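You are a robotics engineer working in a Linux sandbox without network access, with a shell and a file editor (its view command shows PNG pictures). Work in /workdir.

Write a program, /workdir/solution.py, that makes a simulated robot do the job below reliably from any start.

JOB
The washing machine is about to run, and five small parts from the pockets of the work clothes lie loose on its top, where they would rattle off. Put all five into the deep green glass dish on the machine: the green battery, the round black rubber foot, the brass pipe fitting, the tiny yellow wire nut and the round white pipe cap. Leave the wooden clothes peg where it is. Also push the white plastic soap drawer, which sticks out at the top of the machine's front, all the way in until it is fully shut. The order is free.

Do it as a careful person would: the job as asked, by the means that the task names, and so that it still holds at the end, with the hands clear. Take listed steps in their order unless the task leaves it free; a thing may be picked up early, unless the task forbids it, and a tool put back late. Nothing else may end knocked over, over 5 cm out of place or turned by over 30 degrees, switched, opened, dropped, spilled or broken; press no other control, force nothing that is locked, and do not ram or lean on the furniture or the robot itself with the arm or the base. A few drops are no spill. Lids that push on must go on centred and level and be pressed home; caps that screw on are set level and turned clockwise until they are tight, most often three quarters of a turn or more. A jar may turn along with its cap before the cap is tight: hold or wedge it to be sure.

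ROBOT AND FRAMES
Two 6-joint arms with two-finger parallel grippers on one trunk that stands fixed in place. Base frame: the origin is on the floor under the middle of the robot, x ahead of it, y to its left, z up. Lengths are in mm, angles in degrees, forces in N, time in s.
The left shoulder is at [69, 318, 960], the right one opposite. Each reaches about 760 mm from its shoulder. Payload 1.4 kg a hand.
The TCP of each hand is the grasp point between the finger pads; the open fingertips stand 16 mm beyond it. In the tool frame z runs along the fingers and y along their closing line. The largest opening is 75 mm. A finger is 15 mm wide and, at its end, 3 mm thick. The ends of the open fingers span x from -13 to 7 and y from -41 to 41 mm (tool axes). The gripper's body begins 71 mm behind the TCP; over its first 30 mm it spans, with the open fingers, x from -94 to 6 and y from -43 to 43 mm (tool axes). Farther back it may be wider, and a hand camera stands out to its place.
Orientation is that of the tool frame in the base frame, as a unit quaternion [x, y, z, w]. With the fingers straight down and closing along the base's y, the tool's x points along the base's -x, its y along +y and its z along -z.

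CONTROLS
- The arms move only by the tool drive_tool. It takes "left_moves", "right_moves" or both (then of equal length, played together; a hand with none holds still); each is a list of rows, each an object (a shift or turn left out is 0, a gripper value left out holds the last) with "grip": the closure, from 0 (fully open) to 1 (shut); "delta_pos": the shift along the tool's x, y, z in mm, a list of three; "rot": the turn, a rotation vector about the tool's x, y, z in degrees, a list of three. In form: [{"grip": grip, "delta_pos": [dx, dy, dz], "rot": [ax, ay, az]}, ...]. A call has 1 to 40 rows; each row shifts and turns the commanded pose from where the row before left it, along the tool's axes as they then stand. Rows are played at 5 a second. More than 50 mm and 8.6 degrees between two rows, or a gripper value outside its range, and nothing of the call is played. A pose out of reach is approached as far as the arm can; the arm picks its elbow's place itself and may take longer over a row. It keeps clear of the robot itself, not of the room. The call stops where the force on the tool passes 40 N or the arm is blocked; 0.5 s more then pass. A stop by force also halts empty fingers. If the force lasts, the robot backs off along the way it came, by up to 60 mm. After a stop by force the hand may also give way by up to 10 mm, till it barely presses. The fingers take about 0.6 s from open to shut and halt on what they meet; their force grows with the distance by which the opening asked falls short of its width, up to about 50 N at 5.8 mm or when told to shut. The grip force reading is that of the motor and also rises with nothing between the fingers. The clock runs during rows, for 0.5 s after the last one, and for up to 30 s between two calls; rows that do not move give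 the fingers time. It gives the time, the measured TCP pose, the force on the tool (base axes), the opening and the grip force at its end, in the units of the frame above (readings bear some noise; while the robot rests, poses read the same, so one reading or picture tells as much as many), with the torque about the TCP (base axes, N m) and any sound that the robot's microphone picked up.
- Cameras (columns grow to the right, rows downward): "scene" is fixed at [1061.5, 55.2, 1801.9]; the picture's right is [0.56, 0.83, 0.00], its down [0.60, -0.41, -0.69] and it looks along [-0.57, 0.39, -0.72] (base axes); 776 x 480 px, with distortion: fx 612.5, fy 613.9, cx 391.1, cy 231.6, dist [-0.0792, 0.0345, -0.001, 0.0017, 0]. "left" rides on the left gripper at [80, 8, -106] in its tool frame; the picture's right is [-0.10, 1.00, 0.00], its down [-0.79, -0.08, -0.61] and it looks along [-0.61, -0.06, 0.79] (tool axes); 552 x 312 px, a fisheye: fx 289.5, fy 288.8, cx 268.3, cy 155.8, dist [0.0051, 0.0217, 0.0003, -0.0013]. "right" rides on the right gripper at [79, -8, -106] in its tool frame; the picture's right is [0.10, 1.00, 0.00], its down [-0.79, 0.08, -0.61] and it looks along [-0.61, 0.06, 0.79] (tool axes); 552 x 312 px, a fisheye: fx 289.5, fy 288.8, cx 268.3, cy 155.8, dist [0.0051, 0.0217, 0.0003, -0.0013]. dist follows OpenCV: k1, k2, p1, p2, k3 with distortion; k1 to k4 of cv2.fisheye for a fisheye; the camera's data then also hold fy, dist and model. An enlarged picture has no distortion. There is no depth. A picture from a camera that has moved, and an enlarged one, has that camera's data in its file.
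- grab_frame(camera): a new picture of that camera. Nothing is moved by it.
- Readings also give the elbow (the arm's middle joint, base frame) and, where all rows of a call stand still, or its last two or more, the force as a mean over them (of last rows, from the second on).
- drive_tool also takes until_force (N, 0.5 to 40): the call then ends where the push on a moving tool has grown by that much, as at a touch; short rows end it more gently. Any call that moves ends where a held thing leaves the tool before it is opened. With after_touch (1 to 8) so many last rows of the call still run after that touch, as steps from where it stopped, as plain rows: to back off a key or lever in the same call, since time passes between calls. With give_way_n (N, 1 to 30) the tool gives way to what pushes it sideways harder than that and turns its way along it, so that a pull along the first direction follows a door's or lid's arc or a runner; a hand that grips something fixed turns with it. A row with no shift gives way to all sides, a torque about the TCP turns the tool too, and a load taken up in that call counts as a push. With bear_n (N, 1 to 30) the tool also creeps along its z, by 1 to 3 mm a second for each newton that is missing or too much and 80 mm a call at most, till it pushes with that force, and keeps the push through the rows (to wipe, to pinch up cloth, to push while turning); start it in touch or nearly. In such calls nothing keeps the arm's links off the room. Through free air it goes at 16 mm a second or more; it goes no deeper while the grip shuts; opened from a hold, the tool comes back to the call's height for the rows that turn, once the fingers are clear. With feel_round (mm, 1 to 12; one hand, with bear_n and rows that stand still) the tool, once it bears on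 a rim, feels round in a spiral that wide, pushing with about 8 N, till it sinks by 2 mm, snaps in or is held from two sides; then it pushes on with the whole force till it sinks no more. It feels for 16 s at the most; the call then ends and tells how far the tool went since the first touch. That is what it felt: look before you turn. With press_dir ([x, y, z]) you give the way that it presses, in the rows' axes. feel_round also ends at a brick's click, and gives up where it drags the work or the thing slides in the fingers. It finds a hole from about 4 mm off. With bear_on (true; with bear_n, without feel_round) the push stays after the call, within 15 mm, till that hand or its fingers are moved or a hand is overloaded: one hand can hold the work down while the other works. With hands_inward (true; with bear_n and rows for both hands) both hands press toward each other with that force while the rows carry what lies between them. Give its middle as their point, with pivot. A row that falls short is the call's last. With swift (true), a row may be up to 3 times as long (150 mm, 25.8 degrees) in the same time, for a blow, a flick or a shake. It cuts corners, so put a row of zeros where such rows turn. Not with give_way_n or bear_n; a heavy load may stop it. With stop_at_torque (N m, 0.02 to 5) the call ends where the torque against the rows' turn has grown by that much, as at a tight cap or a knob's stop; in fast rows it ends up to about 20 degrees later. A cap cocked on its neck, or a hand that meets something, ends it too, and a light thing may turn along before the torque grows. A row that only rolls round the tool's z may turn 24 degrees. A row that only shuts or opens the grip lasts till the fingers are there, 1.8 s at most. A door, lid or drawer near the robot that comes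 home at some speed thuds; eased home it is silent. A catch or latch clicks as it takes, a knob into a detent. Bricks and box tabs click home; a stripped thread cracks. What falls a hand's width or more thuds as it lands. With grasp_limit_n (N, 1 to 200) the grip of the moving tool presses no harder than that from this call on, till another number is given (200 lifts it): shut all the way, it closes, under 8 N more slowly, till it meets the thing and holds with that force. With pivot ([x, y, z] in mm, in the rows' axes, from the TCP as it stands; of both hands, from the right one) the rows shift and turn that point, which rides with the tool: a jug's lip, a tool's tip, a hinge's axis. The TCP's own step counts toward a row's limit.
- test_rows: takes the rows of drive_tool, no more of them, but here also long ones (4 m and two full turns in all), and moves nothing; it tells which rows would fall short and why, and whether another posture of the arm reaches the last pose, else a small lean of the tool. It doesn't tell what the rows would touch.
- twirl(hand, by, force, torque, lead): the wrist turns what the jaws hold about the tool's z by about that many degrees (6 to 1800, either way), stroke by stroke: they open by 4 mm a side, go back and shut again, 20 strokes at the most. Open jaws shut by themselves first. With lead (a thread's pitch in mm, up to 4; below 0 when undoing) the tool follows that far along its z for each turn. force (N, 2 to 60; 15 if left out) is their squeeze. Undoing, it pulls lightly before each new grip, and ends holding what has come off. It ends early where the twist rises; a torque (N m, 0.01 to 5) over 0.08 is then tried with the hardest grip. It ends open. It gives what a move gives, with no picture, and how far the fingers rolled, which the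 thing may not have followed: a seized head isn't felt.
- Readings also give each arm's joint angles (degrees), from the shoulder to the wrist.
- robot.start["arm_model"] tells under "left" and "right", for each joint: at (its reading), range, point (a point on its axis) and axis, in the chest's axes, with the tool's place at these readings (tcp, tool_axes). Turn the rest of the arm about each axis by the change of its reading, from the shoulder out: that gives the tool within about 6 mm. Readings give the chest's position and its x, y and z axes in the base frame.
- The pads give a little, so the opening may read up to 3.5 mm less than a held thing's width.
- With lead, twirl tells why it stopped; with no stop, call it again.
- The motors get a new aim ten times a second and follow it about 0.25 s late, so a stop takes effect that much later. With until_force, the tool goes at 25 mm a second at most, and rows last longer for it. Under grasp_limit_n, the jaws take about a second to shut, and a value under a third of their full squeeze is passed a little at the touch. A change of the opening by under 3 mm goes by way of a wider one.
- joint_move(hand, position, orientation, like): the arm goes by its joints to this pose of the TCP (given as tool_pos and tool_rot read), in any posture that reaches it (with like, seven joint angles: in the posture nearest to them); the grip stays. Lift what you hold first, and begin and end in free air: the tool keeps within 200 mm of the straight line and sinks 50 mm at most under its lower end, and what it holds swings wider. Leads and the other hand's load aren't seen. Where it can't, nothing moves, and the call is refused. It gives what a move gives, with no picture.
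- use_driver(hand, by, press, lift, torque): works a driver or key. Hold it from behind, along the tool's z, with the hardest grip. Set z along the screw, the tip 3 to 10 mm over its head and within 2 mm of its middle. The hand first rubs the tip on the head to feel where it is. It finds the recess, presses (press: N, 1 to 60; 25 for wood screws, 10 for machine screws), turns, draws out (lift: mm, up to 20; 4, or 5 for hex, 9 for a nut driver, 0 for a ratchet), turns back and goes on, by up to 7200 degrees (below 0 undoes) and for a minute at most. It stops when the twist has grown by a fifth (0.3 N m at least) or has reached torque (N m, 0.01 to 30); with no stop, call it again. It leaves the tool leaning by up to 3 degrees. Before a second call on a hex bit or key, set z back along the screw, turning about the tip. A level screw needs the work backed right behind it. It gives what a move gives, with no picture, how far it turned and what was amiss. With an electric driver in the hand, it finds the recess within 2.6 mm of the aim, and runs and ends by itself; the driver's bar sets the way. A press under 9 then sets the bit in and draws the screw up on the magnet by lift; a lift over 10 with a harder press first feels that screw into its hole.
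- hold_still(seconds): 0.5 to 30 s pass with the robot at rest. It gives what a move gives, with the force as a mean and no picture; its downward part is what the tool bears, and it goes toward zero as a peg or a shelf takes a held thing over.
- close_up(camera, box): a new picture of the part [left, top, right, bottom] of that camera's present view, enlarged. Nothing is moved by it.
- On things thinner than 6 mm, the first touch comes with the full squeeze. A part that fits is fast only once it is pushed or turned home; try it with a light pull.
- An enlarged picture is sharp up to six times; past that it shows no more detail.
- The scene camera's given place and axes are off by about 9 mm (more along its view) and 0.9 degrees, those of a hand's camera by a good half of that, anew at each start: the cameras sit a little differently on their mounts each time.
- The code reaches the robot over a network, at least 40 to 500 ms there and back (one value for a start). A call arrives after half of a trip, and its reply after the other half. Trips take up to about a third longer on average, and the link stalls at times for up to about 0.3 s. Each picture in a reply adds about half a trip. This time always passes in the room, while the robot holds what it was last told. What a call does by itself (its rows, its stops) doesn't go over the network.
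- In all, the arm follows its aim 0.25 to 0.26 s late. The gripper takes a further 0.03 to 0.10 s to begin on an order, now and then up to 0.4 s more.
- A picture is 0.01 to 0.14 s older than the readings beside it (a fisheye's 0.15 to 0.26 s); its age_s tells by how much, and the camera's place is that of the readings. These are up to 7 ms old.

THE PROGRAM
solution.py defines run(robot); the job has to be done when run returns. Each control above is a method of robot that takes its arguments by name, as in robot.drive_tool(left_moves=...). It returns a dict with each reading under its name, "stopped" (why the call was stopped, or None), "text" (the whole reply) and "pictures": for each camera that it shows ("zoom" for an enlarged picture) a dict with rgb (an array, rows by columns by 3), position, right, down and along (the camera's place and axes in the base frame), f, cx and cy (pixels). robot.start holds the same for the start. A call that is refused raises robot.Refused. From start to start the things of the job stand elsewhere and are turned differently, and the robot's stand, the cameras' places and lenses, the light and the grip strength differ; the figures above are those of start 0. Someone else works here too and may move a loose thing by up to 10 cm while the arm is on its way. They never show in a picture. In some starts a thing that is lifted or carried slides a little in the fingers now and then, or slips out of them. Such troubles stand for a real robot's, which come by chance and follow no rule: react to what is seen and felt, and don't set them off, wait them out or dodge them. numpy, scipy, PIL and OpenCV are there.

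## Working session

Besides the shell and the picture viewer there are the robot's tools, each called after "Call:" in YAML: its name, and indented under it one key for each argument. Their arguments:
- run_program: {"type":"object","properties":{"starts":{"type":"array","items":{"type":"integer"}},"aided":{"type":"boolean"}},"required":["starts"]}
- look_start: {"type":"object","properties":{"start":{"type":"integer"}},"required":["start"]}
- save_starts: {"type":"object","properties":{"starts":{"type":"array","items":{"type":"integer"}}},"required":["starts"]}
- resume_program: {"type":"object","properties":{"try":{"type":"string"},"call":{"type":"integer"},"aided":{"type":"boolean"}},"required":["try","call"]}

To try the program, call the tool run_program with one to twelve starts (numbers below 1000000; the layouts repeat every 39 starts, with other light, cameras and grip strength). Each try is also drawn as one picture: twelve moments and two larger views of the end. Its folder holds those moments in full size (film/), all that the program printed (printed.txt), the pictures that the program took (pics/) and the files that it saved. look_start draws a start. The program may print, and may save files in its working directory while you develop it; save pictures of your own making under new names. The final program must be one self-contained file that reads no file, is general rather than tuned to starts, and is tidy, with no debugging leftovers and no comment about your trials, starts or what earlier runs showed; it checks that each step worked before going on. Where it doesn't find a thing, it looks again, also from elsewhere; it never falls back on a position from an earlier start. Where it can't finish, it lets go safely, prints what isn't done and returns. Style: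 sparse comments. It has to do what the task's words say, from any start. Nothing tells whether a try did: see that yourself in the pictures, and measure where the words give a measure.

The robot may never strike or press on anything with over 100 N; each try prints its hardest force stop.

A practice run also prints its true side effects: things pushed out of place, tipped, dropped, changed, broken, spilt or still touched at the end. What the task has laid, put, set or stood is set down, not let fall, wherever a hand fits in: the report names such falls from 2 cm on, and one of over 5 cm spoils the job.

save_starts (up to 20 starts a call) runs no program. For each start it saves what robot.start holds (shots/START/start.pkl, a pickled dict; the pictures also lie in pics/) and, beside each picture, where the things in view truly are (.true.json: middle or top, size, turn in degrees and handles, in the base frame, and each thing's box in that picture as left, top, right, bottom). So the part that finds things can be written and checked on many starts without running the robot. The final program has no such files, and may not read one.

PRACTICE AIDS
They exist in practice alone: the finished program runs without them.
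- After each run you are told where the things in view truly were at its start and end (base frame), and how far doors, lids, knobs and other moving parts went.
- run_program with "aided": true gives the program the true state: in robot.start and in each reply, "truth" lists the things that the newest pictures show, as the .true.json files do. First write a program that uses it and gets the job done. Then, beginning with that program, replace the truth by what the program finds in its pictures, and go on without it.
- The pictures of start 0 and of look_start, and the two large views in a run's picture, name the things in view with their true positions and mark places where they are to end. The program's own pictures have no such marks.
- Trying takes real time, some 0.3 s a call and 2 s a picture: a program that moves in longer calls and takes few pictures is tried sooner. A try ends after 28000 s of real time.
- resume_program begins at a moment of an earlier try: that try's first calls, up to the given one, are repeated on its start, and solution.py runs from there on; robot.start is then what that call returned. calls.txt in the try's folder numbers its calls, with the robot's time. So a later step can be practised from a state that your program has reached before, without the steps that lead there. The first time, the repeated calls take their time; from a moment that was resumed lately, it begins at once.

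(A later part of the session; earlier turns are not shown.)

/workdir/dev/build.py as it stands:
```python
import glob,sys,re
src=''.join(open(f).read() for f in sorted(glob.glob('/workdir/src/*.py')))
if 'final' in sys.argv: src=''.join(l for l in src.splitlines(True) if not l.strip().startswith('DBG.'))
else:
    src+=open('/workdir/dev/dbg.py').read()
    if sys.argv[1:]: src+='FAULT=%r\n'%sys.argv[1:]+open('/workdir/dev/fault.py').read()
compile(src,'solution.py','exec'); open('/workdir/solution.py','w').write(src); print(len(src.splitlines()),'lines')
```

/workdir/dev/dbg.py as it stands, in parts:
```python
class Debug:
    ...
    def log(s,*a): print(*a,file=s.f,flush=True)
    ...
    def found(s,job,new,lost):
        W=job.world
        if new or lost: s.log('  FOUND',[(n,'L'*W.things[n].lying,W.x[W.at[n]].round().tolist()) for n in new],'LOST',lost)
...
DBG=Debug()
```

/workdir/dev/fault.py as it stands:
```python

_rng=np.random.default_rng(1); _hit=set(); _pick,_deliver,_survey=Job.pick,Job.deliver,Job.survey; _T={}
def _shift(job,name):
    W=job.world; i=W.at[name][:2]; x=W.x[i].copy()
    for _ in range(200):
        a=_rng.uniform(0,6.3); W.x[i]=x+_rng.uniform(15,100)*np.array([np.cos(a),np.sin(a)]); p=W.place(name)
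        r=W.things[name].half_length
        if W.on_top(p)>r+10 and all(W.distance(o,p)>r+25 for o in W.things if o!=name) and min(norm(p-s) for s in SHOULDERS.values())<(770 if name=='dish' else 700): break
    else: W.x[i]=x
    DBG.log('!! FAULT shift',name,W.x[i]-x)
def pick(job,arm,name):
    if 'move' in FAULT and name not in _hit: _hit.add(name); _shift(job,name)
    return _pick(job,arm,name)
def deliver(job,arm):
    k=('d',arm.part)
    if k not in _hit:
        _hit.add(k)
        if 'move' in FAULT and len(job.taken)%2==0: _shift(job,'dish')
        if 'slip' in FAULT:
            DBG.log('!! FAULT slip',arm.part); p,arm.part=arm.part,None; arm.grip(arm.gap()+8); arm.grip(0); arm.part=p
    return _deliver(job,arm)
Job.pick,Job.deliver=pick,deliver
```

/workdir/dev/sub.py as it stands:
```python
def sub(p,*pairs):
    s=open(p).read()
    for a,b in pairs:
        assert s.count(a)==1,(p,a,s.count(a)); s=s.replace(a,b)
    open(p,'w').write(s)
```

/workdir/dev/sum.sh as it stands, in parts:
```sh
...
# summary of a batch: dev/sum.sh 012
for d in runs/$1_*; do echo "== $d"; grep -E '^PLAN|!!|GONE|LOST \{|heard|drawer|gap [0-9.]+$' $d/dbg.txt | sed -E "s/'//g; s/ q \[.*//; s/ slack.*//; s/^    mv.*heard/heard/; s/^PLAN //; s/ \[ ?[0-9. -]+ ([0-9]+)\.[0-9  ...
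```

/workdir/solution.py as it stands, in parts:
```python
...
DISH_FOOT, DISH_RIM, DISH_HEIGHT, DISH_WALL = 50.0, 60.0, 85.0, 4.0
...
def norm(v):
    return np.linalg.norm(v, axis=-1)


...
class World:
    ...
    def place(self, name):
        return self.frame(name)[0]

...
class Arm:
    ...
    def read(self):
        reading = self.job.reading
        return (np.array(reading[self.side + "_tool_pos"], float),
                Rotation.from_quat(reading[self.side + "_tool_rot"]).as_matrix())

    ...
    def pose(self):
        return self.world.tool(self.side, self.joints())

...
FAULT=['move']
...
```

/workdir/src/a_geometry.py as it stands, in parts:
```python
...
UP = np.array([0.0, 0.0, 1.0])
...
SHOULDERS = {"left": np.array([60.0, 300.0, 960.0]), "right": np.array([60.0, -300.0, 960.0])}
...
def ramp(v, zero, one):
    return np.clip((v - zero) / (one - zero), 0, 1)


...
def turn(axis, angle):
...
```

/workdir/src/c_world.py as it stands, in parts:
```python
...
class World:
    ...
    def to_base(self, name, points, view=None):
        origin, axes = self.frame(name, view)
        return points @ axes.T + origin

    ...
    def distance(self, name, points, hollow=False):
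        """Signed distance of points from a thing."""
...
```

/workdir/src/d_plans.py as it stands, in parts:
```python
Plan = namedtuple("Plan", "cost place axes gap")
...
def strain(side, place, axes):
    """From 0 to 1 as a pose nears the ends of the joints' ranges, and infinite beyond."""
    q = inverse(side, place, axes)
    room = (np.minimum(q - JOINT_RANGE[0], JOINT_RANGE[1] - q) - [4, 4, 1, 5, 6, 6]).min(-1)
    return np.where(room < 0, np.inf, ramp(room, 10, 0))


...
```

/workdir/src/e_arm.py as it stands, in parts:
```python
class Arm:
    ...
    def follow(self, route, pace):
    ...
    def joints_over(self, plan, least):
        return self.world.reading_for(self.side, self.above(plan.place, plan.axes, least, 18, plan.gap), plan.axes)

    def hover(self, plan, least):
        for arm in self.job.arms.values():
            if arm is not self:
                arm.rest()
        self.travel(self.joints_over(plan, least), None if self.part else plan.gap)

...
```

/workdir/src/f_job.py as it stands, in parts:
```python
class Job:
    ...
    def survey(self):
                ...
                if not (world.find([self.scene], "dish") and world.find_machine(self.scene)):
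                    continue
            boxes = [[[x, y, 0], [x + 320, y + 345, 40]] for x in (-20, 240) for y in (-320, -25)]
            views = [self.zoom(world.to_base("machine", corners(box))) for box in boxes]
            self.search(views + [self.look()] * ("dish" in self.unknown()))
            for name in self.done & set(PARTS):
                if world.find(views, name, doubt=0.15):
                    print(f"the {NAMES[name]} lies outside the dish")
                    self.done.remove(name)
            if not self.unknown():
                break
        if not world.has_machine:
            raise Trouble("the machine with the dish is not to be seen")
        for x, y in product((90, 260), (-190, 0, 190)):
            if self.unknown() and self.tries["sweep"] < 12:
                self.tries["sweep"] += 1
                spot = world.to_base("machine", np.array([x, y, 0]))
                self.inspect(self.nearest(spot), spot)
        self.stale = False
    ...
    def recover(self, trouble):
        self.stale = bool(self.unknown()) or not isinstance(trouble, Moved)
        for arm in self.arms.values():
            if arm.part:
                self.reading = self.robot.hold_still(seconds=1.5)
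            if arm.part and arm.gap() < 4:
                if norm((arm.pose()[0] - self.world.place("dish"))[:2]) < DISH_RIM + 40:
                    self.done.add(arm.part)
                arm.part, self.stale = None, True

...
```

Call:
run_program:
  starts: [11,41,61,62]
  aided: true

```text
start 11: the program ran to its end; ended at 420 s after 193 calls; force stops 0; side effects: none; picture: runs/017_start11/film.png
truly, at the start (base frame, mm): small battery middle [269.0, -622.0, 857.0], turned -75.0 degrees; glass dish middle [508.0, -689.0, 893.0], turned 107.0 degrees; chair foot middle [214.0, -655.0, 863.0], turned -40.0 degrees; brass nipple middle [436.0, -465.0, 868.0], turned 123.0 degrees; wire nut middle [319.0, -564.0, 861.0], turned -63.0 degrees; pipe cap middle [525.0, -351.0, 861.0], turned -168.0 degrees; washing machine soap drawer middle [412.0, -362.0, 770.0], slid to 100.0 (shut 0.0, open 200.0); washing machine power button middle [186.0, -611.0, 760.0], slid to -0.0 (shut 0.0, open 2.0); washing machine start button middle [112.0, -685.0, 760.0], slid to -0.0 (shut 0.0, open 2.0); washing machine program dial middle [290.0, -495.0, 776.0], turned to -0.0 degrees (shut 0.0, open 315.0); clothes peg middle [344.0, -788.0, 855.0], turned -45.0 degrees
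truly, at the end (base frame, mm): small battery middle [534.0, -688.0, 866.0], turned 73.0 degrees; glass dish middle [508.0, -689.0, 893.0], turned 107.0 degrees; brass nipple middle [494.0, -683.0, 872.0], turned 37.0 degrees; pipe cap middle [507.0, -704.0, 865.0], turned -80.0 degrees; washing machine soap drawer middle [483.0, -432.0, 770.0], slid to -0.0 (shut 0.0, open 200.0); washing machine program dial middle [290.0, -495.0, 776.0], turned to -0.0 degrees (shut 0.0, open 315.0); washing machine power button middle [186.0, -611.0, 760.0], slid to -0.0 (shut 0.0, open 2.0); washing machine start button middle [112.0, -685.0, 760.0], slid to -0.0 (shut 0.0, open 2.0)
truly, parts that move: washing machine soap drawer slides from 0 (shut) to 200 (open) mm: 100 at the start, -0 to 100 on the way, -0 at the end; washing machine power button slides from 0 (shut) to 2 (open) mm: -0 at the start, -0 to -0 on the way, -0 at the end; washing machine start button slides from 0 (shut) to 2 (open) mm: -0 at the start, -0 to -0 on the way, -0 at the end; washing machine program dial turns from 0 (shut) to 315 (open) degrees: -0 at the start, -0 to -0 on the way, -0 at the end; washing machine door turns from 0 (shut) to 130 (open) degrees: 0 at the start, 0 to 0 on the way, 0 at the end
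things on the top are not where they were
things on the top are not where they were
things on the top are not where they were
things on the top are not where they were
things on the top are not where they were
things on the top are not where they were
things on the top are not where they were
things on the top are not where they were
All five parts are in the dish and the soap drawer is shut.

start 41: the program ran to its end; ended at 325 s after 213 calls; force stops 0; side effects: none; picture: runs/017_start41/film.png
truly, at the start (base frame, mm): small battery middle [547.0, -212.0, 857.0], turned -11.0 degrees; glass dish middle [758.0, -406.0, 893.0], turned 10.0 degrees; chair foot middle [486.0, -252.0, 863.0], turned -37.0 degrees; brass nipple middle [676.0, -218.0, 868.0], turned 92.0 degrees; wire nut middle [716.0, -143.0, 861.0], turned 12.0 degrees; pipe cap middle [658.0, -69.0, 861.0], turned -88.0 degrees; washing machine soap drawer middle [589.0, -44.0, 770.0], slid to 100.0 (shut 0.0, open 200.0); washing machine power button middle [363.0, -293.0, 760.0], slid to -0.0 (shut 0.0, open 2.0); washing machine start button middle [289.0, -367.0, 760.0], slid to -0.0 (shut 0.0, open 2.0); washing machine program dial middle [467.0, -177.0, 776.0], turned to -0.0 degrees (shut 0.0, open 315.0); clothes peg middle [646.0, -505.0, 855.0], turned -45.0 degrees
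truly, at the end (base frame, mm): small battery middle [791.0, -409.0, 879.0], turned -156.0 degrees; glass dish middle [758.0, -406.0, 893.0], turned 10.0 degrees; chair foot middle [768.0, -407.0, 867.0], turned -52.0 degrees; brass nipple middle [735.0, -392.0, 872.0], turned 90.0 degrees; wire nut middle [744.0, -417.0, 860.0], turned -112.0 degrees; pipe cap middle [760.0, -377.0, 869.0], turned 177.0 degrees; washing machine soap drawer middle [659.0, -114.0, 770.0], slid to -0.0 (shut 0.0, open 200.0); washing machine start button middle [289.0, -367.0, 760.0], slid to -0.0 (shut 0.0, open 2.0); washing machine power button middle [363.0, -293.0, 760.0], slid to -0.0 (shut 0.0, open 2.0)
truly, parts that move: washing machine soap drawer slides from 0 (shut) to 200 (open) mm: 100 at the start, -0 to 100 on the way, -0 at the end; washing machine power button slides from 0 (shut) to 2 (open) mm: -0 at the start, -0 to -0 on the way, -0 at the end; washing machine start button slides from 0 (shut) to 2 (open) mm: -0 at the start, -0 to -0 on the way, -0 at the end; washing machine program dial turns from 0 (shut) to 315 (open) degrees: -0 at the start, -0 to -0 on the way, -0 at the end; washing machine door turns from 0 (shut) to 130 (open) degrees: 0 at the start, 0 to 0 on the way, 0 at the end
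things on the top are not where they were
things on the top are not where they were
things on the top are not where they were
things on the top are not where they were
things on the top are not where they were
things on the top are not where they were
things on the top are not where they were
things on the top are not where they were
All five parts are in the dish and the soap drawer is shut.

start 61: the program ran to its end; ended at 311 s after 200 calls; force stops 0; side effects: none; picture: runs/017_start61/film.png
truly, at the start (base frame, mm): small battery middle [359.0, -487.0, 857.0], turned -134.0 degrees; glass dish middle [653.0, -471.0, 893.0], turned -89.0 degrees; chair foot middle [484.0, -252.0, 863.0], turned 74.0 degrees; brass nipple middle [533.0, -281.0, 868.0], turned 111.0 degrees; wire nut middle [687.0, -345.0, 861.0], turned -2.0 degrees; pipe cap middle [593.0, -190.0, 861.0], turned 163.0 degrees; washing machine soap drawer middle [518.0, -114.0, 770.0], slid to 100.0 (shut 0.0, open 200.0); clothes peg middle [571.0, -571.0, 855.0], turned -45.0 degrees; washing machine program dial middle [396.0, -248.0, 776.0], turned to -0.0 degrees (shut 0.0, open 315.0)
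truly, at the end (base frame, mm): small battery middle [666.0, -469.0, 879.0], turned 136.0 degrees; glass dish middle [654.0, -471.0, 893.0], turned -89.0 degrees; chair foot middle [628.0, -472.0, 867.0], turned 102.0 degrees; brass nipple middle [669.0, -474.0, 863.0], turned 37.0 degrees; wire nut middle [648.0, -495.0, 860.0], turned 20.0 degrees; pipe cap middle [676.0, -448.0, 869.0], turned 127.0 degrees; washing machine soap drawer middle [589.0, -185.0, 770.0], slid to -0.0 (shut 0.0, open 200.0); washing machine start button middle [218.0, -437.0, 760.0], slid to -0.0 (shut 0.0, open 2.0); washing machine power button middle [293.0, -363.0, 760.0], slid to -0.0 (shut 0.0, open 2.0); washing machine program dial middle [396.0, -248.0, 776.0], turned to -0.0 degrees (shut 0.0, open 315.0)
truly, parts that move: washing machine soap drawer slides from 0 (shut) to 200 (open) mm: 100 at the start, -0 to 100 on the way, -0 at the end; washing machine program dial turns from 0 (shut) to 315 (open) degrees: -0 at the start, -0 to -0 on the way, -0 at the end; washing machine start button slides from 0 (shut) to 2 (open) mm: -0 at the start, -0 to -0 on the way, -0 at the end; washing machine power button slides from 0 (shut) to 2 (open) mm: -0 at the start, -0 to -0 on the way, -0 at the end; washing machine door turns from 0 (shut) to 130 (open) degrees: 0 at the start, 0 to 0 on the way, 0 at the end
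things on the top are not where they were
things on the top are not where they were
things on the top are not where they were
things on the top are not where they were
things on the top are not where they were
things on the top are not where they were
things on the top are not where they were
things on the top are not where they were
All five parts are in the dish and the soap drawer is shut.

start 62: the program ran to its end; ended at 384 s after 232 calls; force stops 0; side effects: none; picture: runs/017_start62/film.png
truly, at the start (base frame, mm): small battery middle [619.0, 357.0, 857.0], turned 166.0 degrees; glass dish middle [601.0, 569.0, 893.0], turned -95.0 degrees; chair foot middle [531.0, 450.0, 863.0], turned -69.0 degrees; brass nipple middle [474.0, 486.0, 868.0], turned -2.0 degrees; wire nut middle [392.0, 606.0, 861.0], turned -17.0 degrees; pipe cap middle [431.0, 637.0, 861.0], turned 170.0 degrees; washing machine soap drawer middle [326.0, 518.0, 770.0], slid to 100.0 (shut 0.0, open 200.0); washing machine program dial middle [460.0, 396.0, 776.0], turned to -0.0 degrees (shut 0.0, open 315.0); washing machine power button middle [575.0, 293.0, 760.0], slid to -0.0 (shut 0.0, open 2.0); washing machine start button middle [650.0, 218.0, 760.0], slid to -0.0 (shut 0.0, open 2.0); clothes peg middle [734.0, 522.0, 855.0], turned 45.0 degrees
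truly, at the end (base frame, mm): small battery middle [607.0, 597.0, 861.0], turned 173.0 degrees; glass dish middle [601.0, 569.0, 893.0], turned -95.0 degrees; chair foot middle [576.0, 558.0, 873.0], turned -67.0 degrees; brass nipple middle [598.0, 576.0, 863.0], turned 67.0 degrees; wire nut middle [584.0, 534.0, 860.0], turned 63.0 degrees; pipe cap middle [606.0, 543.0, 865.0], turned 165.0 degrees; washing machine soap drawer middle [397.0, 589.0, 770.0], slid to -0.0 (shut 0.0, open 200.0); washing machine program dial middle [460.0, 396.0, 776.0], turned to -0.0 degrees (shut 0.0, open 315.0)
truly, parts that move: washing machine soap drawer slides from 0 (shut) to 200 (open) mm: 100 at the start, -0 to 100 on the way, -0 at the end; washing machine program dial turns from 0 (shut) to 315 (open) degrees: -0 at the start, -0 to -0 on the way, -0 at the end; washing machine power button slides from 0 (shut) to 2 (open) mm: -0 at the start, -0 to -0 on the way, -0 at the end; washing machine start button slides from 0 (shut) to 2 (open) mm: -0 at the start, -0 to -0 on the way, -0 at the end; washing machine door turns from 0 (shut) to 130 (open) degrees: 0 at the start, 0 to 0 on the way, 0 at the end
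things on the top are not where they were
things on the top are not where they were
things on the top are not where they were
things on the top are not where they were
things on the top are not where they were
things on the top are not where they were
things on the top are not where they were
things on the top are not where they were
All five parts are in the dish and the soap drawer is shut.
```

```bash
cd /workdir && cp -r src src_v4 && python dev/build.py slip
```

```text
1380 lines
```

Call:
run_program:
  starts: [66,67,69]
  aided: true

```text
start 66: the program ran to its end; ended at 490 s after 280 calls; force stops 0; side effects: none; picture: runs/018_start66/film.png
truly, at the start (base frame, mm): small battery middle [587.0, 386.0, 857.0], turned -147.0 degrees; glass dish middle [639.0, 547.0, 893.0], turned -46.0 degrees; chair foot middle [542.0, 593.0, 863.0], turned -146.0 degrees; brass nipple middle [368.0, 613.0, 868.0], turned 36.0 degrees; wire nut middle [435.0, 613.0, 861.0], turned -171.0 degrees; pipe cap middle [458.0, 668.0, 861.0], turned -114.0 degrees; washing machine soap drawer middle [326.0, 518.0, 770.0], slid to 100.0 (shut 0.0, open 200.0); washing machine program dial middle [460.0, 396.0, 776.0], turned to -0.0 degrees (shut 0.0, open 315.0)
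truly, at the end (base frame, mm): small battery middle [618.0, 559.0, 861.0], turned 79.0 degrees; glass dish middle [639.0, 547.0, 893.0], turned -46.0 degrees; chair foot middle [665.0, 561.0, 886.0], turned 165.0 degrees; brass nipple middle [645.0, 555.0, 863.0], turned 94.0 degrees; wire nut middle [601.0, 547.0, 860.0], turned -13.0 degrees; pipe cap middle [630.0, 526.0, 869.0], turned 46.0 degrees; washing machine soap drawer middle [397.0, 589.0, 770.0], slid to -0.0 (shut 0.0, open 200.0); washing machine program dial middle [460.0, 396.0, 776.0], turned to -0.0 degrees (shut 0.0, open 315.0)
truly, parts that move: washing machine soap drawer slides from 0 (shut) to 200 (open) mm: 100 at the start, -0 to 100 on the way, -0 at the end; washing machine program dial turns from 0 (shut) to 315 (open) degrees: -0 at the start, -0 to -0 on the way, -0 at the end; washing machine power button slides from 0 (shut) to 2 (open) mm: -0 at the start, -0 to -0 on the way, -0 at the end; washing machine start button slides from 0 (shut) to 2 (open) mm: -0 at the start, -0 to -0 on the way, -0 at the end; washing machine door turns from 0 (shut) to 130 (open) degrees: 0 at the start, 0 to 0 on the way, 0 at the end; washing machine drum turns from 0 (shut) to 120 (open) degrees: 0 at the start, 0 to 0 on the way, 0 at the end
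the wire nut left the fingers
the wire nut lies outside the dish
the pipe fitting left the fingers
the pipe fitting lies outside the dish
the pipe cap left the fingers
the pipe cap lies outside the dish
the battery left the fingers
the battery lies outside the dish
the rubber foot left the fingers
the rubber foot lies outside the dish
All five parts are in the dish and the soap drawer is shut.

start 67: the program ran to its end; ended at 471 s after 253 calls; force stops 0; side effects: wire nut on the floor; picture: runs/018_start67/film.png
truly, at the start (base frame, mm): small battery middle [249.0, -597.0, 857.0], turned 46.0 degrees; glass dish middle [545.0, -596.0, 893.0], turned -128.0 degrees; chair foot middle [421.0, -572.0, 863.0], turned 15.0 degrees; brass nipple middle [430.0, -390.0, 868.0], turned -9.0 degrees; wire nut middle [496.0, -349.0, 861.0], turned -84.0 degrees; pipe cap middle [559.0, -392.0, 861.0], turned -13.0 degrees; washing machine soap drawer middle [447.0, -326.0, 770.0], slid to 100.0 (shut 0.0, open 200.0); washing machine start button middle [148.0, -650.0, 760.0], slid to -0.0 (shut 0.0, open 2.0); washing machine power button middle [222.0, -575.0, 760.0], slid to -0.0 (shut 0.0, open 2.0); washing machine program dial middle [326.0, -460.0, 776.0], turned to -0.0 degrees (shut 0.0, open 315.0); clothes peg middle [447.0, -684.0, 855.0], turned -45.0 degrees
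truly, at the end (base frame, mm): glass dish middle [545.0, -596.0, 893.0], turned -128.0 degrees; wire nut middle [446.0, -222.0, 6.0], turned -95.0 degrees; washing machine soap drawer middle [518.0, -397.0, 770.0], slid to -0.0 (shut 0.0, open 200.0); washing machine program dial middle [326.0, -460.0, 776.0], turned to -0.0 degrees (shut 0.0, open 315.0); washing machine power button middle [222.0, -575.0, 760.0], slid to -0.0 (shut 0.0, open 2.0); washing machine start button middle [148.0, -650.0, 760.0], slid to -0.0 (shut 0.0, open 2.0); clothes peg middle [447.0, -684.0, 855.0], turned -45.0 degrees
truly, parts that move: washing machine soap drawer slides from 0 (shut) to 200 (open) mm: 100 at the start, -0 to 100 on the way, -0 at the end; washing machine start button slides from 0 (shut) to 2 (open) mm: -0 at the start, -0 to -0 on the way, -0 at the end; washing machine power button slides from 0 (shut) to 2 (open) mm: -0 at the start, -0 to -0 on the way, -0 at the end; washing machine program dial turns from 0 (shut) to 315 (open) degrees: -0 at the start, -0 to -0 on the way, -0 at the end; washing machine door turns from 0 (shut) to 130 (open) degrees: 0 at the start, 0 to 0 on the way, 0 at the end
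the wire nut left the fingers
the pipe cap left the fingers
the pipe cap lies outside the dish
the pipe fitting left the fingers
the pipe fitting lies outside the dish
the rubber foot left the fingers
the rubber foot lies outside the dish
the battery left the fingers
the battery lies outside the dish
All five parts are in the dish and the soap drawer is shut.

start 69: the program ran to its end; ended at 447 s after 281 calls; force stops 0; side effects: none; picture: runs/018_start69/film.png
truly, at the start (base frame, mm): small battery middle [642.0, -429.0, 857.0], turned -24.0 degrees; glass dish middle [726.0, -303.0, 893.0], turned -107.0 degrees; chair foot middle [610.0, -342.0, 863.0], turned -61.0 degrees; brass nipple middle [639.0, -130.0, 868.0], turned -151.0 degrees; wire nut middle [696.0, -202.0, 861.0], turned 162.0 degrees; pipe cap middle [733.0, -153.0, 861.0], turned -50.0 degrees; washing machine soap drawer middle [547.0, 36.0, 770.0], slid to 100.0 (shut 0.0, open 200.0); washing machine start button middle [564.0, -405.0, 760.0], slid to -0.0 (shut 0.0, open 2.0); washing machine power button middle [564.0, -300.0, 760.0], slid to -0.0 (shut 0.0, open 2.0)
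truly, at the end (base frame, mm): small battery middle [700.0, -290.0, 861.0], turned 58.0 degrees; glass dish middle [726.0, -303.0, 893.0], turned -107.0 degrees; chair foot middle [739.0, -327.0, 867.0], turned -117.0 degrees; brass nipple middle [717.0, -303.0, 863.0], turned -20.0 degrees; wire nut middle [741.0, -281.0, 860.0], turned -22.0 degrees; pipe cap middle [749.0, -303.0, 869.0], turned -8.0 degrees; washing machine soap drawer middle [647.0, 36.0, 770.0], slid to -0.0 (shut 0.0, open 200.0)
truly, parts that move: washing machine soap drawer slides from 0 (shut) to 200 (open) mm: 100 at the start, -0 to 100 on the way, -0 at the end; washing machine start button slides from 0 (shut) to 2 (open) mm: -0 at the start, -0 to -0 on the way, -0 at the end; washing machine power button slides from 0 (shut) to 2 (open) mm: -0 at the start, -0 to -0 on the way, -0 at the end; washing machine program dial turns from 0 (shut) to 315 (open) degrees: -0 at the start, -0 to -0 on the way, -0 at the end; washing machine door turns from 0 (shut) to 130 (open) degrees: 0 at the start, 0 to 0 on the way, 0 at the end; washing machine drum turns from 0 (shut) to 120 (open) degrees: 0 at the start, 0 to 0 on the way, 0 at the end
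the rubber foot left the fingers
the rubber foot lies outside the dish
the pipe fitting left the fingers
the pipe fitting lies outside the dish
the battery left the fingers
the battery lies outside the dish
the wire nut left the fingers
the wire nut lies outside the dish
the pipe cap left the fingers
the pipe cap lies outside the dish
All five parts are in the dish and the soap drawer is shut.
```

```bash
cd /workdir && tail -3 solution.py && python - <<'E'
exec(open('dev/sub.py').read())
sub('src/f_job.py',
('''                if norm((arm.pose()[0] - self.world.place("dish"))[:2]) < DISH_RIM + 40:
''','''                offset = arm.pose()[0] - self.world.place("dish")
                if norm(offset[:2]) < DISH_FOOT and offset[2] < DISH_HEIGHT + 20:
'''))
E
python dev/build.py; grep -c FAULT solution.py; for s in 66 67 69; do echo == $s; grep -E 'FOUND|^PLAN|  gap|!!' runs/018_start$s/dbg.txt | sed -E "s/'//g; s/ \[ ?[0-9. -]+\] q .*//; s/ LOST set\(\)//; s/^ +//" | tail -n +3 | grep -vE 'FAULT|release' | cut -c1-70 | tr '\n' ';'; echo; done
```

```text
            DBG.log('!! FAULT slip',arm.part); p,arm.part=arm.part,None; arm.grip(arm.gap()+8); arm.grip(0); arm.part=p
    return _deliver(job,arm)
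Job.pick,Job.deliver=pick,deliver
1358 lines
0
== 66
PLAN nut left cost 0.0 tilt 22 lean 0;gap 13.3;!! the wire nut left the fingers;PLAN fitting left cost 0.0 tilt 22 lean 0;gap 18.0;!! the pipe fitting left the fingers;PLAN fitting left cost 0.0 tilt 22 lean 0;gap 17.9;PLAN cap left cost 0.1 tilt 30 lean 0;gap 28.9;!! the pipe cap left the fingers;PLAN cap left cost 0.0 tilt 22 lean 0;gap 29.1;PLAN nut left cost 0.2 tilt 22 lean 0;gap 14.0;PLAN battery left cost 0.3 tilt 30 lean 0;gap 13.0;!! the battery left the fingers;PLAN battery left cost 0.3 tilt 30 lean 0;gap 13.4;PLAN foot left cost 0.6 tilt 38 lean 0;gap 28.3;!! the rubber foot left the fingers;PLAN foot left cost 0.4 tilt 38 lean 0;gap 28.2;
== 67
PLAN nut right cost 0.0 tilt 22 lean 0;gap 13.1;!! the wire nut left the fingers;PLAN cap right cost 0.0 tilt 22 lean 0;gap 28.9;!! the pipe cap left the fingers;PLAN cap right cost 0.0 tilt 22 lean 0;gap 29.0;PLAN fitting right cost 0.0 tilt 22 lean 0;gap 18.0;!! the pipe fitting left the fingers;PLAN fitting right cost 0.0 tilt 22 lean 0;gap 18.0;PLAN foot right cost 0.1 tilt 30 lean 0;gap 28.2;!! the rubber foot left the fingers;PLAN foot right cost 0.2 tilt 22 lean 0;gap 28.2;PLAN battery right cost 0.6 tilt 22 lean 0;gap 13.3;!! the battery left the fingers;PLAN battery right cost 0.6 tilt 22 lean 0;gap 13.1;
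== 69
PLAN foot right cost 0.1 tilt 30 lean 0;gap 28.2;!! the rubber foot left the fingers;PLAN fitting right cost 0.4 tilt 38 lean 0;gap 17.9;!! the pipe fitting left the fingers;PLAN fitting right cost 0.4 tilt 38 lean 0;gap 17.9;PLAN battery right cost 0.4 tilt 38 lean 0;gap 13.2;!! the battery left the fingers;PLAN battery right cost 0.4 tilt 38 lean 0;gap 13.4;PLAN foot right cost 0.5 tilt 30 lean 0;gap 28.0;PLAN nut right cost 1.4 tilt 52 lean 0;gap 13.1;!! the wire nut left the fingers;PLAN nut right cost 0.5 tilt 38 lean 0;gap 14.0;PLAN cap right cost 2.8 tilt 56 lean 0;gap 28.9;!! the pipe cap left the fingers;PLAN cap right cost 1.0 tilt 50 lean 0;gap 29.0;
```

```bash
cd /workdir && python - <<'E'
exec(open('dev/sub.py').read())
sub('dev/fault.py',
('''            DBG.log('!! FAULT slip',arm.part);''','''            W=job.world; g=arm.grasp; ax=g.axes@turn(1,-62); best=None
            for x,y in product(range(70,200,20),range(-220,221,20)):
                p=W.to_base('machine',np.array([x,y,95.])); c=strain(arm.side,p,ax)+ramp(norm(p-SHOULDERS[arm.side]),520,700)*3-min(min(W.distance(o,p-90*UP) for o in W.things),80)/30
                if best is None or c<best[0]: best=c,p
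            arm.hover(Plan(0,best[1],ax,0),0); arm.follow([arm.joints_over(Plan(0,best[1],ax,0),0)],15)
            DBG.log('!! FAULT slip',arm.part);'''))
sub('src/f_job.py',('''                    self.done.remove(name)
''','''                    self.done.remove(name)
                    DBG.found(self, [name], "")
'''))
E
python dev/build.py slip
```

```text
1387 lines
```

Call:
run_program:
  starts: [70,71,73]
  aided: true

```text
start 70: the program ran to its end; ended at 1069 s after 620 calls; force stops 0; side effects: none; picture: runs/019_start70/film.png
truly, at the start (base frame, mm): small battery middle [634.0, -226.0, 857.0], turned 15.0 degrees; glass dish middle [750.0, -40.0, 893.0], turned -13.0 degrees; chair foot middle [627.0, -158.0, 863.0], turned -167.0 degrees; brass nipple middle [586.0, -96.0, 868.0], turned -164.0 degrees; wire nut middle [575.0, 134.0, 861.0], turned 175.0 degrees; pipe cap middle [643.0, 76.0, 861.0], turned 104.0 degrees; washing machine soap drawer middle [547.0, 36.0, 770.0], slid to 100.0 (shut 0.0, open 200.0); washing machine power button middle [564.0, -300.0, 760.0], slid to -0.0 (shut 0.0, open 2.0); washing machine start button middle [564.0, -405.0, 760.0], slid to -0.0 (shut 0.0, open 2.0); washing machine program dial middle [556.0, -145.0, 776.0], turned to -0.0 degrees (shut 0.0, open 315.0); clothes peg middle [825.0, -250.0, 855.0], turned 0.0 degrees
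truly, at the end (base frame, mm): small battery middle [768.0, -175.0, 857.0], turned -163.0 degrees; glass dish middle [750.0, -40.0, 893.0], turned -13.0 degrees; chair foot middle [734.0, -45.0, 867.0], turned 13.0 degrees; brass nipple middle [757.0, -39.0, 863.0], turned 25.0 degrees; wire nut middle [778.0, -41.0, 865.0], turned -144.0 degrees; pipe cap middle [612.0, -300.0, 861.0], turned 135.0 degrees; washing machine soap drawer middle [647.0, 36.0, 770.0], slid to -0.0 (shut 0.0, open 200.0)
truly, parts that move: washing machine soap drawer slides from 0 (shut) to 200 (open) mm: 100 at the start, -0 to 100 on the way, -0 at the end; washing machine power button slides from 0 (shut) to 2 (open) mm: -0 at the start, -0 to -0 on the way, -0 at the end; washing machine start button slides from 0 (shut) to 2 (open) mm: -0 at the start, -0 to -0 on the way, -0 at the end; washing machine program dial turns from 0 (shut) to 315 (open) degrees: -0 at the start, -0 to -0 on the way, -0 at the end; washing machine door turns from 0 (shut) to 130 (open) degrees: 0 at the start, 0 to 0 on the way, 0 at the end
the pipe fitting left the fingers
the rubber foot left the fingers
the battery left the fingers
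the hand did not get into the dish
the hand did not get into the dish
the hand did not get into the dish
the hand did not get into the dish
the hand did not get into the dish
the wire nut left the fingers
the pipe cap left the fingers
the hand did not get into the dish
the hand did not get into the dish
the hand did not get into the dish
the hand did not get into the dish
the hand did not get into the dish
the hand did not get into the dish
the hand did not get into the dish
the hand did not get into the dish
the hand did not get into the dish
Not done: battery, pipe cap

start 71: the program ran to its end; ended at 733 s after 354 calls; force stops 0; side effects: brass nipple on the floor; picture: runs/019_start71/film.png
truly, at the start (base frame, mm): small battery middle [620.0, -289.0, 857.0], turned 165.0 degrees; glass dish middle [720.0, -28.0, 893.0], turned 86.0 degrees; chair foot middle [708.0, -276.0, 863.0], turned -132.0 degrees; brass nipple middle [657.0, -234.0, 868.0], turned -62.0 degrees; wire nut middle [635.0, 33.0, 861.0], turned -152.0 degrees; pipe cap middle [680.0, -124.0, 861.0], turned 113.0 degrees; washing machine soap drawer middle [547.0, 136.0, 770.0], slid to 100.0 (shut 0.0, open 200.0); washing machine start button middle [564.0, -305.0, 760.0], slid to -0.0 (shut 0.0, open 2.0); washing machine power button middle [564.0, -200.0, 760.0], slid to -0.0 (shut 0.0, open 2.0); washing machine program dial middle [556.0, -45.0, 776.0], turned to -0.0 degrees (shut 0.0, open 315.0); clothes peg middle [800.0, -314.0, 855.0], turned 0.0 degrees
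truly, at the end (base frame, mm): small battery middle [730.0, -22.0, 861.0], turned -157.0 degrees; glass dish middle [720.0, -28.0, 893.0], turned 86.0 degrees; chair foot middle [691.0, -33.0, 867.0], turned -74.0 degrees; wire nut middle [717.0, -62.0, 860.0], turned 166.0 degrees; pipe cap middle [784.0, -110.0, 861.0], turned 120.0 degrees; washing machine soap drawer middle [647.0, 136.0, 770.0], slid to 0.2 (shut 0.0, open 200.0)
truly, parts that move: washing machine soap drawer slides from 0 (shut) to 200 (open) mm: 100 at the start, -0 to 100 on the way, 0.2 at the end; washing machine start button slides from 0 (shut) to 2 (open) mm: -0 at the start, -0 to -0 on the way, -0 at the end; washing machine power button slides from 0 (shut) to 2 (open) mm: -0 at the start, -0 to -0 on the way, -0 at the end; washing machine program dial turns from 0 (shut) to 315 (open) degrees: -0 at the start, -0 to -0 on the way, -0 at the end; washing machine door turns from 0 (shut) to 130 (open) degrees: 0 at the start, 0 to 0 on the way, -0 at the end
the battery left the fingers
the pipe fitting left the fingers
the rubber foot left the fingers
the wire nut left the fingers
things on the top are not where they were
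the pipe cap left the fingers
Not done: pipe fitting, pipe cap

start 73: the program ran to its end; ended at 857 s after 387 calls; force stops 0; side effects: brass nipple on the floor; small battery on the floor; brass nipple was dropped, not set down; small battery was dropped, not set down; picture: runs/019_start73/film.png
truly, at the start (base frame, mm): small battery middle [409.0, -705.0, 857.0], turned 17.0 degrees; glass dish middle [614.0, -643.0, 893.0], turned 8.0 degrees; chair foot middle [368.0, -590.0, 863.0], turned -128.0 degrees; brass nipple middle [647.0, -504.0, 868.0], turned -160.0 degrees; wire nut middle [671.0, -537.0, 861.0], turned -26.0 degrees; pipe cap middle [569.0, -431.0, 861.0], turned 45.0 degrees; washing machine soap drawer middle [447.0, -326.0, 770.0], slid to 100.0 (shut 0.0, open 200.0); washing machine power button middle [222.0, -575.0, 760.0], slid to -0.0 (shut 0.0, open 2.0); washing machine start button middle [148.0, -650.0, 760.0], slid to -0.0 (shut 0.0, open 2.0); washing machine program dial middle [326.0, -460.0, 776.0], turned to -0.0 degrees (shut 0.0, open 315.0); clothes peg middle [548.0, -831.0, 855.0], turned -45.0 degrees
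truly, at the end (base frame, mm): glass dish middle [615.0, -643.0, 893.0], turned 8.0 degrees; brass nipple middle [514.0, 28.0, 9.0], turned 17.0 degrees; wire nut middle [624.0, -620.0, 860.0], turned -117.0 degrees; washing machine soap drawer middle [518.0, -397.0, 770.0], slid to -0.0 (shut 0.0, open 200.0); washing machine program dial middle [326.0, -460.0, 776.0], turned to -0.0 degrees (shut 0.0, open 315.0)
truly, parts that move: washing machine soap drawer slides from 0 (shut) to 200 (open) mm: 100 at the start, -0 to 100 on the way, -0 at the end; washing machine power button slides from 0 (shut) to 2 (open) mm: -0 at the start, -0 to -0 on the way, -0 at the end; washing machine start button slides from 0 (shut) to 2 (open) mm: -0 at the start, -0 to -0 on the way, -0 at the end; washing machine program dial turns from 0 (shut) to 315 (open) degrees: -0 at the start, -0 to -0 on the way, -0 at the end; washing machine door turns from 0 (shut) to 130 (open) degrees: 0 at the start, 0 to 0 on the way, 0 at the end; washing machine drum turns from 0 (shut) to 120 (open) degrees: 0 at the start, 0 to 0 on the way, 0 at the end
the pipe cap left the fingers
the right arm stopped short: it did not follow
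the rubber foot left the fingers
the right arm stopped short: it did not follow
the pipe fitting left the fingers
things on the top are not where they were
things on the top are not where they were
the battery left the fingers
things on the top are not where they were
the wire nut left the fingers
Not done: battery, pipe fitting
```

```bash
cd /workdir && python dev/build.py; for d in $(ls -d runs/*_start7[013] | tail -3); do echo == $d; grep -E 'FOUND|^PLAN|  gap|!!' $d/dbg.txt | sed -E "s/'//g; s/ \[ ?[0-9. -]+\] q .*//; s/ LOST set\(\)//; s/^ +//" | tail -n +3 | grep -vE 'left the|release' | cut -c1-70 | tr '\n' ';'; echo; done
```

```text
1359 lines
== runs/019_start70
PLAN fitting right cost 0.4 tilt 38 lean 0;gap 17.6;!! FAULT slip fitting;FOUND [(fitting, L, [610.0, -353.0, 128.0])];PLAN foot right cost 0.4 tilt 38 lean 0;gap 28.5;!! FAULT slip foot;FOUND [(foot, , [667.0, -309.0, 0.0])];PLAN battery right cost 0.4 tilt 38 lean 0;gap 13.3;!! FAULT slip battery;FOUND [(battery, L, [785.0, -166.0, 196.0])];PLAN foot right cost 0.7 tilt 42 lean 0;gap 28.1;PLAN fitting right cost 0.8 tilt 38 lean 0;gap 20.1;!! the hand did not get into the dish;!! the hand did not get into the dish;!! the hand did not get into the dish;!! the hand did not get into the dish;!! the hand did not get into the dish;PLAN nut right cost 1.7 tilt 58 lean 0;gap 12.6;!! FAULT slip nut;FOUND [(nut, L, [661.0, -200.0, 324.0])];PLAN nut right cost 1.4 tilt 48 lean 0;gap 14.1;PLAN cap right cost 2.2 tilt 64 lean 0;gap 28.7;!! FAULT slip cap;FOUND [(cap, , [650.0, 110.0, 0.0])];PLAN cap right cost 2.5 tilt 66 lean 0;gap 28.8;!! the hand did not get into the dish;!! the hand did not get into the dish;!! the hand did not get into the dish;!! the hand did not get into the dish;!! the hand did not get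 into the dish;!! the hand did not get into the dish;!! the hand did not get into the dish;!! the hand did not get into the dish;!! the hand did not get into the dish;PLAN set down right cost 38.6 tilt 67 lean -0;
== runs/019_start71
PLAN battery right cost 0.3 tilt 30 lean 0;gap 13.3;!! FAULT slip battery;FOUND [(battery, L, [679.0, -189.0, 165.0])];PLAN fitting right cost 0.5 tilt 38 lean 0;gap 17.9;!! FAULT slip fitting;PLAN foot right cost 1.0 tilt 50 lean 0;gap 27.1;!! FAULT slip foot;FOUND [(foot, , [718.0, -152.0, 0.0])];PLAN battery right cost 1.0 tilt 46 lean 0;gap 13.3;PLAN nut right cost 1.4 tilt 54 lean 0;gap 11.3;!! FAULT slip nut;FOUND [(nut, L, [601.0, 81.0, 19.0])];PLAN nut right cost 1.4 tilt 52 lean 0;gap 13.8;PLAN cap right cost 3.4 tilt 62 lean 0;FOUND [] LOST {cap};!! things on the top are not where they were;FOUND [(cap, , [684.0, -128.0, 0.0])];PLAN cap right cost 3.3 tilt 62 lean 0;gap 28.8;!! FAULT slip cap;FOUND [(cap, , [788.0, -115.0, 0.0])];PLAN foot right cost 1.5 tilt 54 lean 0;gap 27.9;FOUND [(cap, , [788.0, -115.0, 0.0])];
== runs/019_start73
PLAN cap right cost 0.0 tilt 22 lean 0;gap 28.8;!! FAULT slip cap;!! the right arm stopped short: it did not follow;FOUND [(cap, , [223.0, -621.0, 0.0])];PLAN foot right cost 0.0 tilt 22 lean 0;gap 27.4;!! FAULT slip foot;!! the right arm stopped short: it did not follow;FOUND [(foot, L, [352.0, -462.0, 319.0])];PLAN cap right cost 0.0 tilt 22 lean 0;gap 29.3;PLAN foot right cost 0.1 tilt 22 lean 0;gap 28.3;PLAN fitting right cost 0.5 tilt 42 lean 0;gap 20.2;!! FAULT slip fitting;PLAN nut right cost 0.9 tilt 48 lean 0;FOUND [(nut, , [644.0, -529.0, 0.0])] LOST {nut};!! things on the top are not where they were;FOUND [(nut, , [657.0, -539.0, 0.0])] LOST {nut};PLAN nut right cost 0.9 tilt 48 lean 0;FOUND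 [(nut, , [653.0, -532.0, 0.0])] LOST {nut};!! things on the top are not where they were;FOUND [(nut, , [657.0, -539.0, 0.0])] LOST {nut};PLAN battery right cost 0.9 tilt 38 lean 0;gap 13.4;!! FAULT slip battery;PLAN nut right cost 0.9 tilt 48 lean 0;FOUND [(nut, , [653.0, -532.0, 0.0])] LOST {nut};!! things on the top are not where they were;PLAN nut right cost 0.9 tilt 48 lean 0;gap 13.1;!! FAULT slip nut;FOUND [(nut, L, [227.0, -728.0, 279.0])];PLAN nut right cost 0.1 tilt 22 lean 0;gap 13.2;
```

```bash
cd /workdir && ls && ls runs | tail -20 && wc -l src/*.py solution.py && cat dev/sum.sh
```

```text
dev
pics
runs
shots
solution.py
src
src_v4
start0
view
014_start3010
014_start4025
014_start5002
014_start70018
014_start80043
014_start90029
015_start11
015_start41
015_start60
015_start61
017_start11
017_start41
017_start61
017_start62
018_start66
018_start67
018_start69
019_start70
019_start71
019_start73
   176 src/a_geometry.py
   167 src/b_vision.py
   421 src/c_world.py
   158 src/d_plans.py
   107 src/e_arm.py
   298 src/f_job.py
  1359 solution.py
  2686 total
#!/bin/bash
# summary of a batch: dev/sum.sh 012
for d in runs/$1_*; do echo "== $d"; grep -E '^PLAN|!!|GONE|LOST \{|heard|drawer|gap [0-9.]+$' $d/dbg.txt | sed -E "s/'//g; s/ q \[.*//; s/ slack.*//; s/^    mv.*heard/heard/; s/^PLAN //; s/ \[ ?[0-9. -]+ ([0-9]+)\.[0-9 ]*\]/ z\1/; s/ cost / /; s/ tilt / t/; s/ lean -?0 / /; s/  look ([0-9]+ [a-zA-Z]+) \[.*\] GONE/look \1 GONE/; s/release/rel/; s/np.float64//g;s/(\.[0-9][0-9])[0-9]+/\1/g" | tr '\n' ';' | tr -s ' '; echo; done
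```

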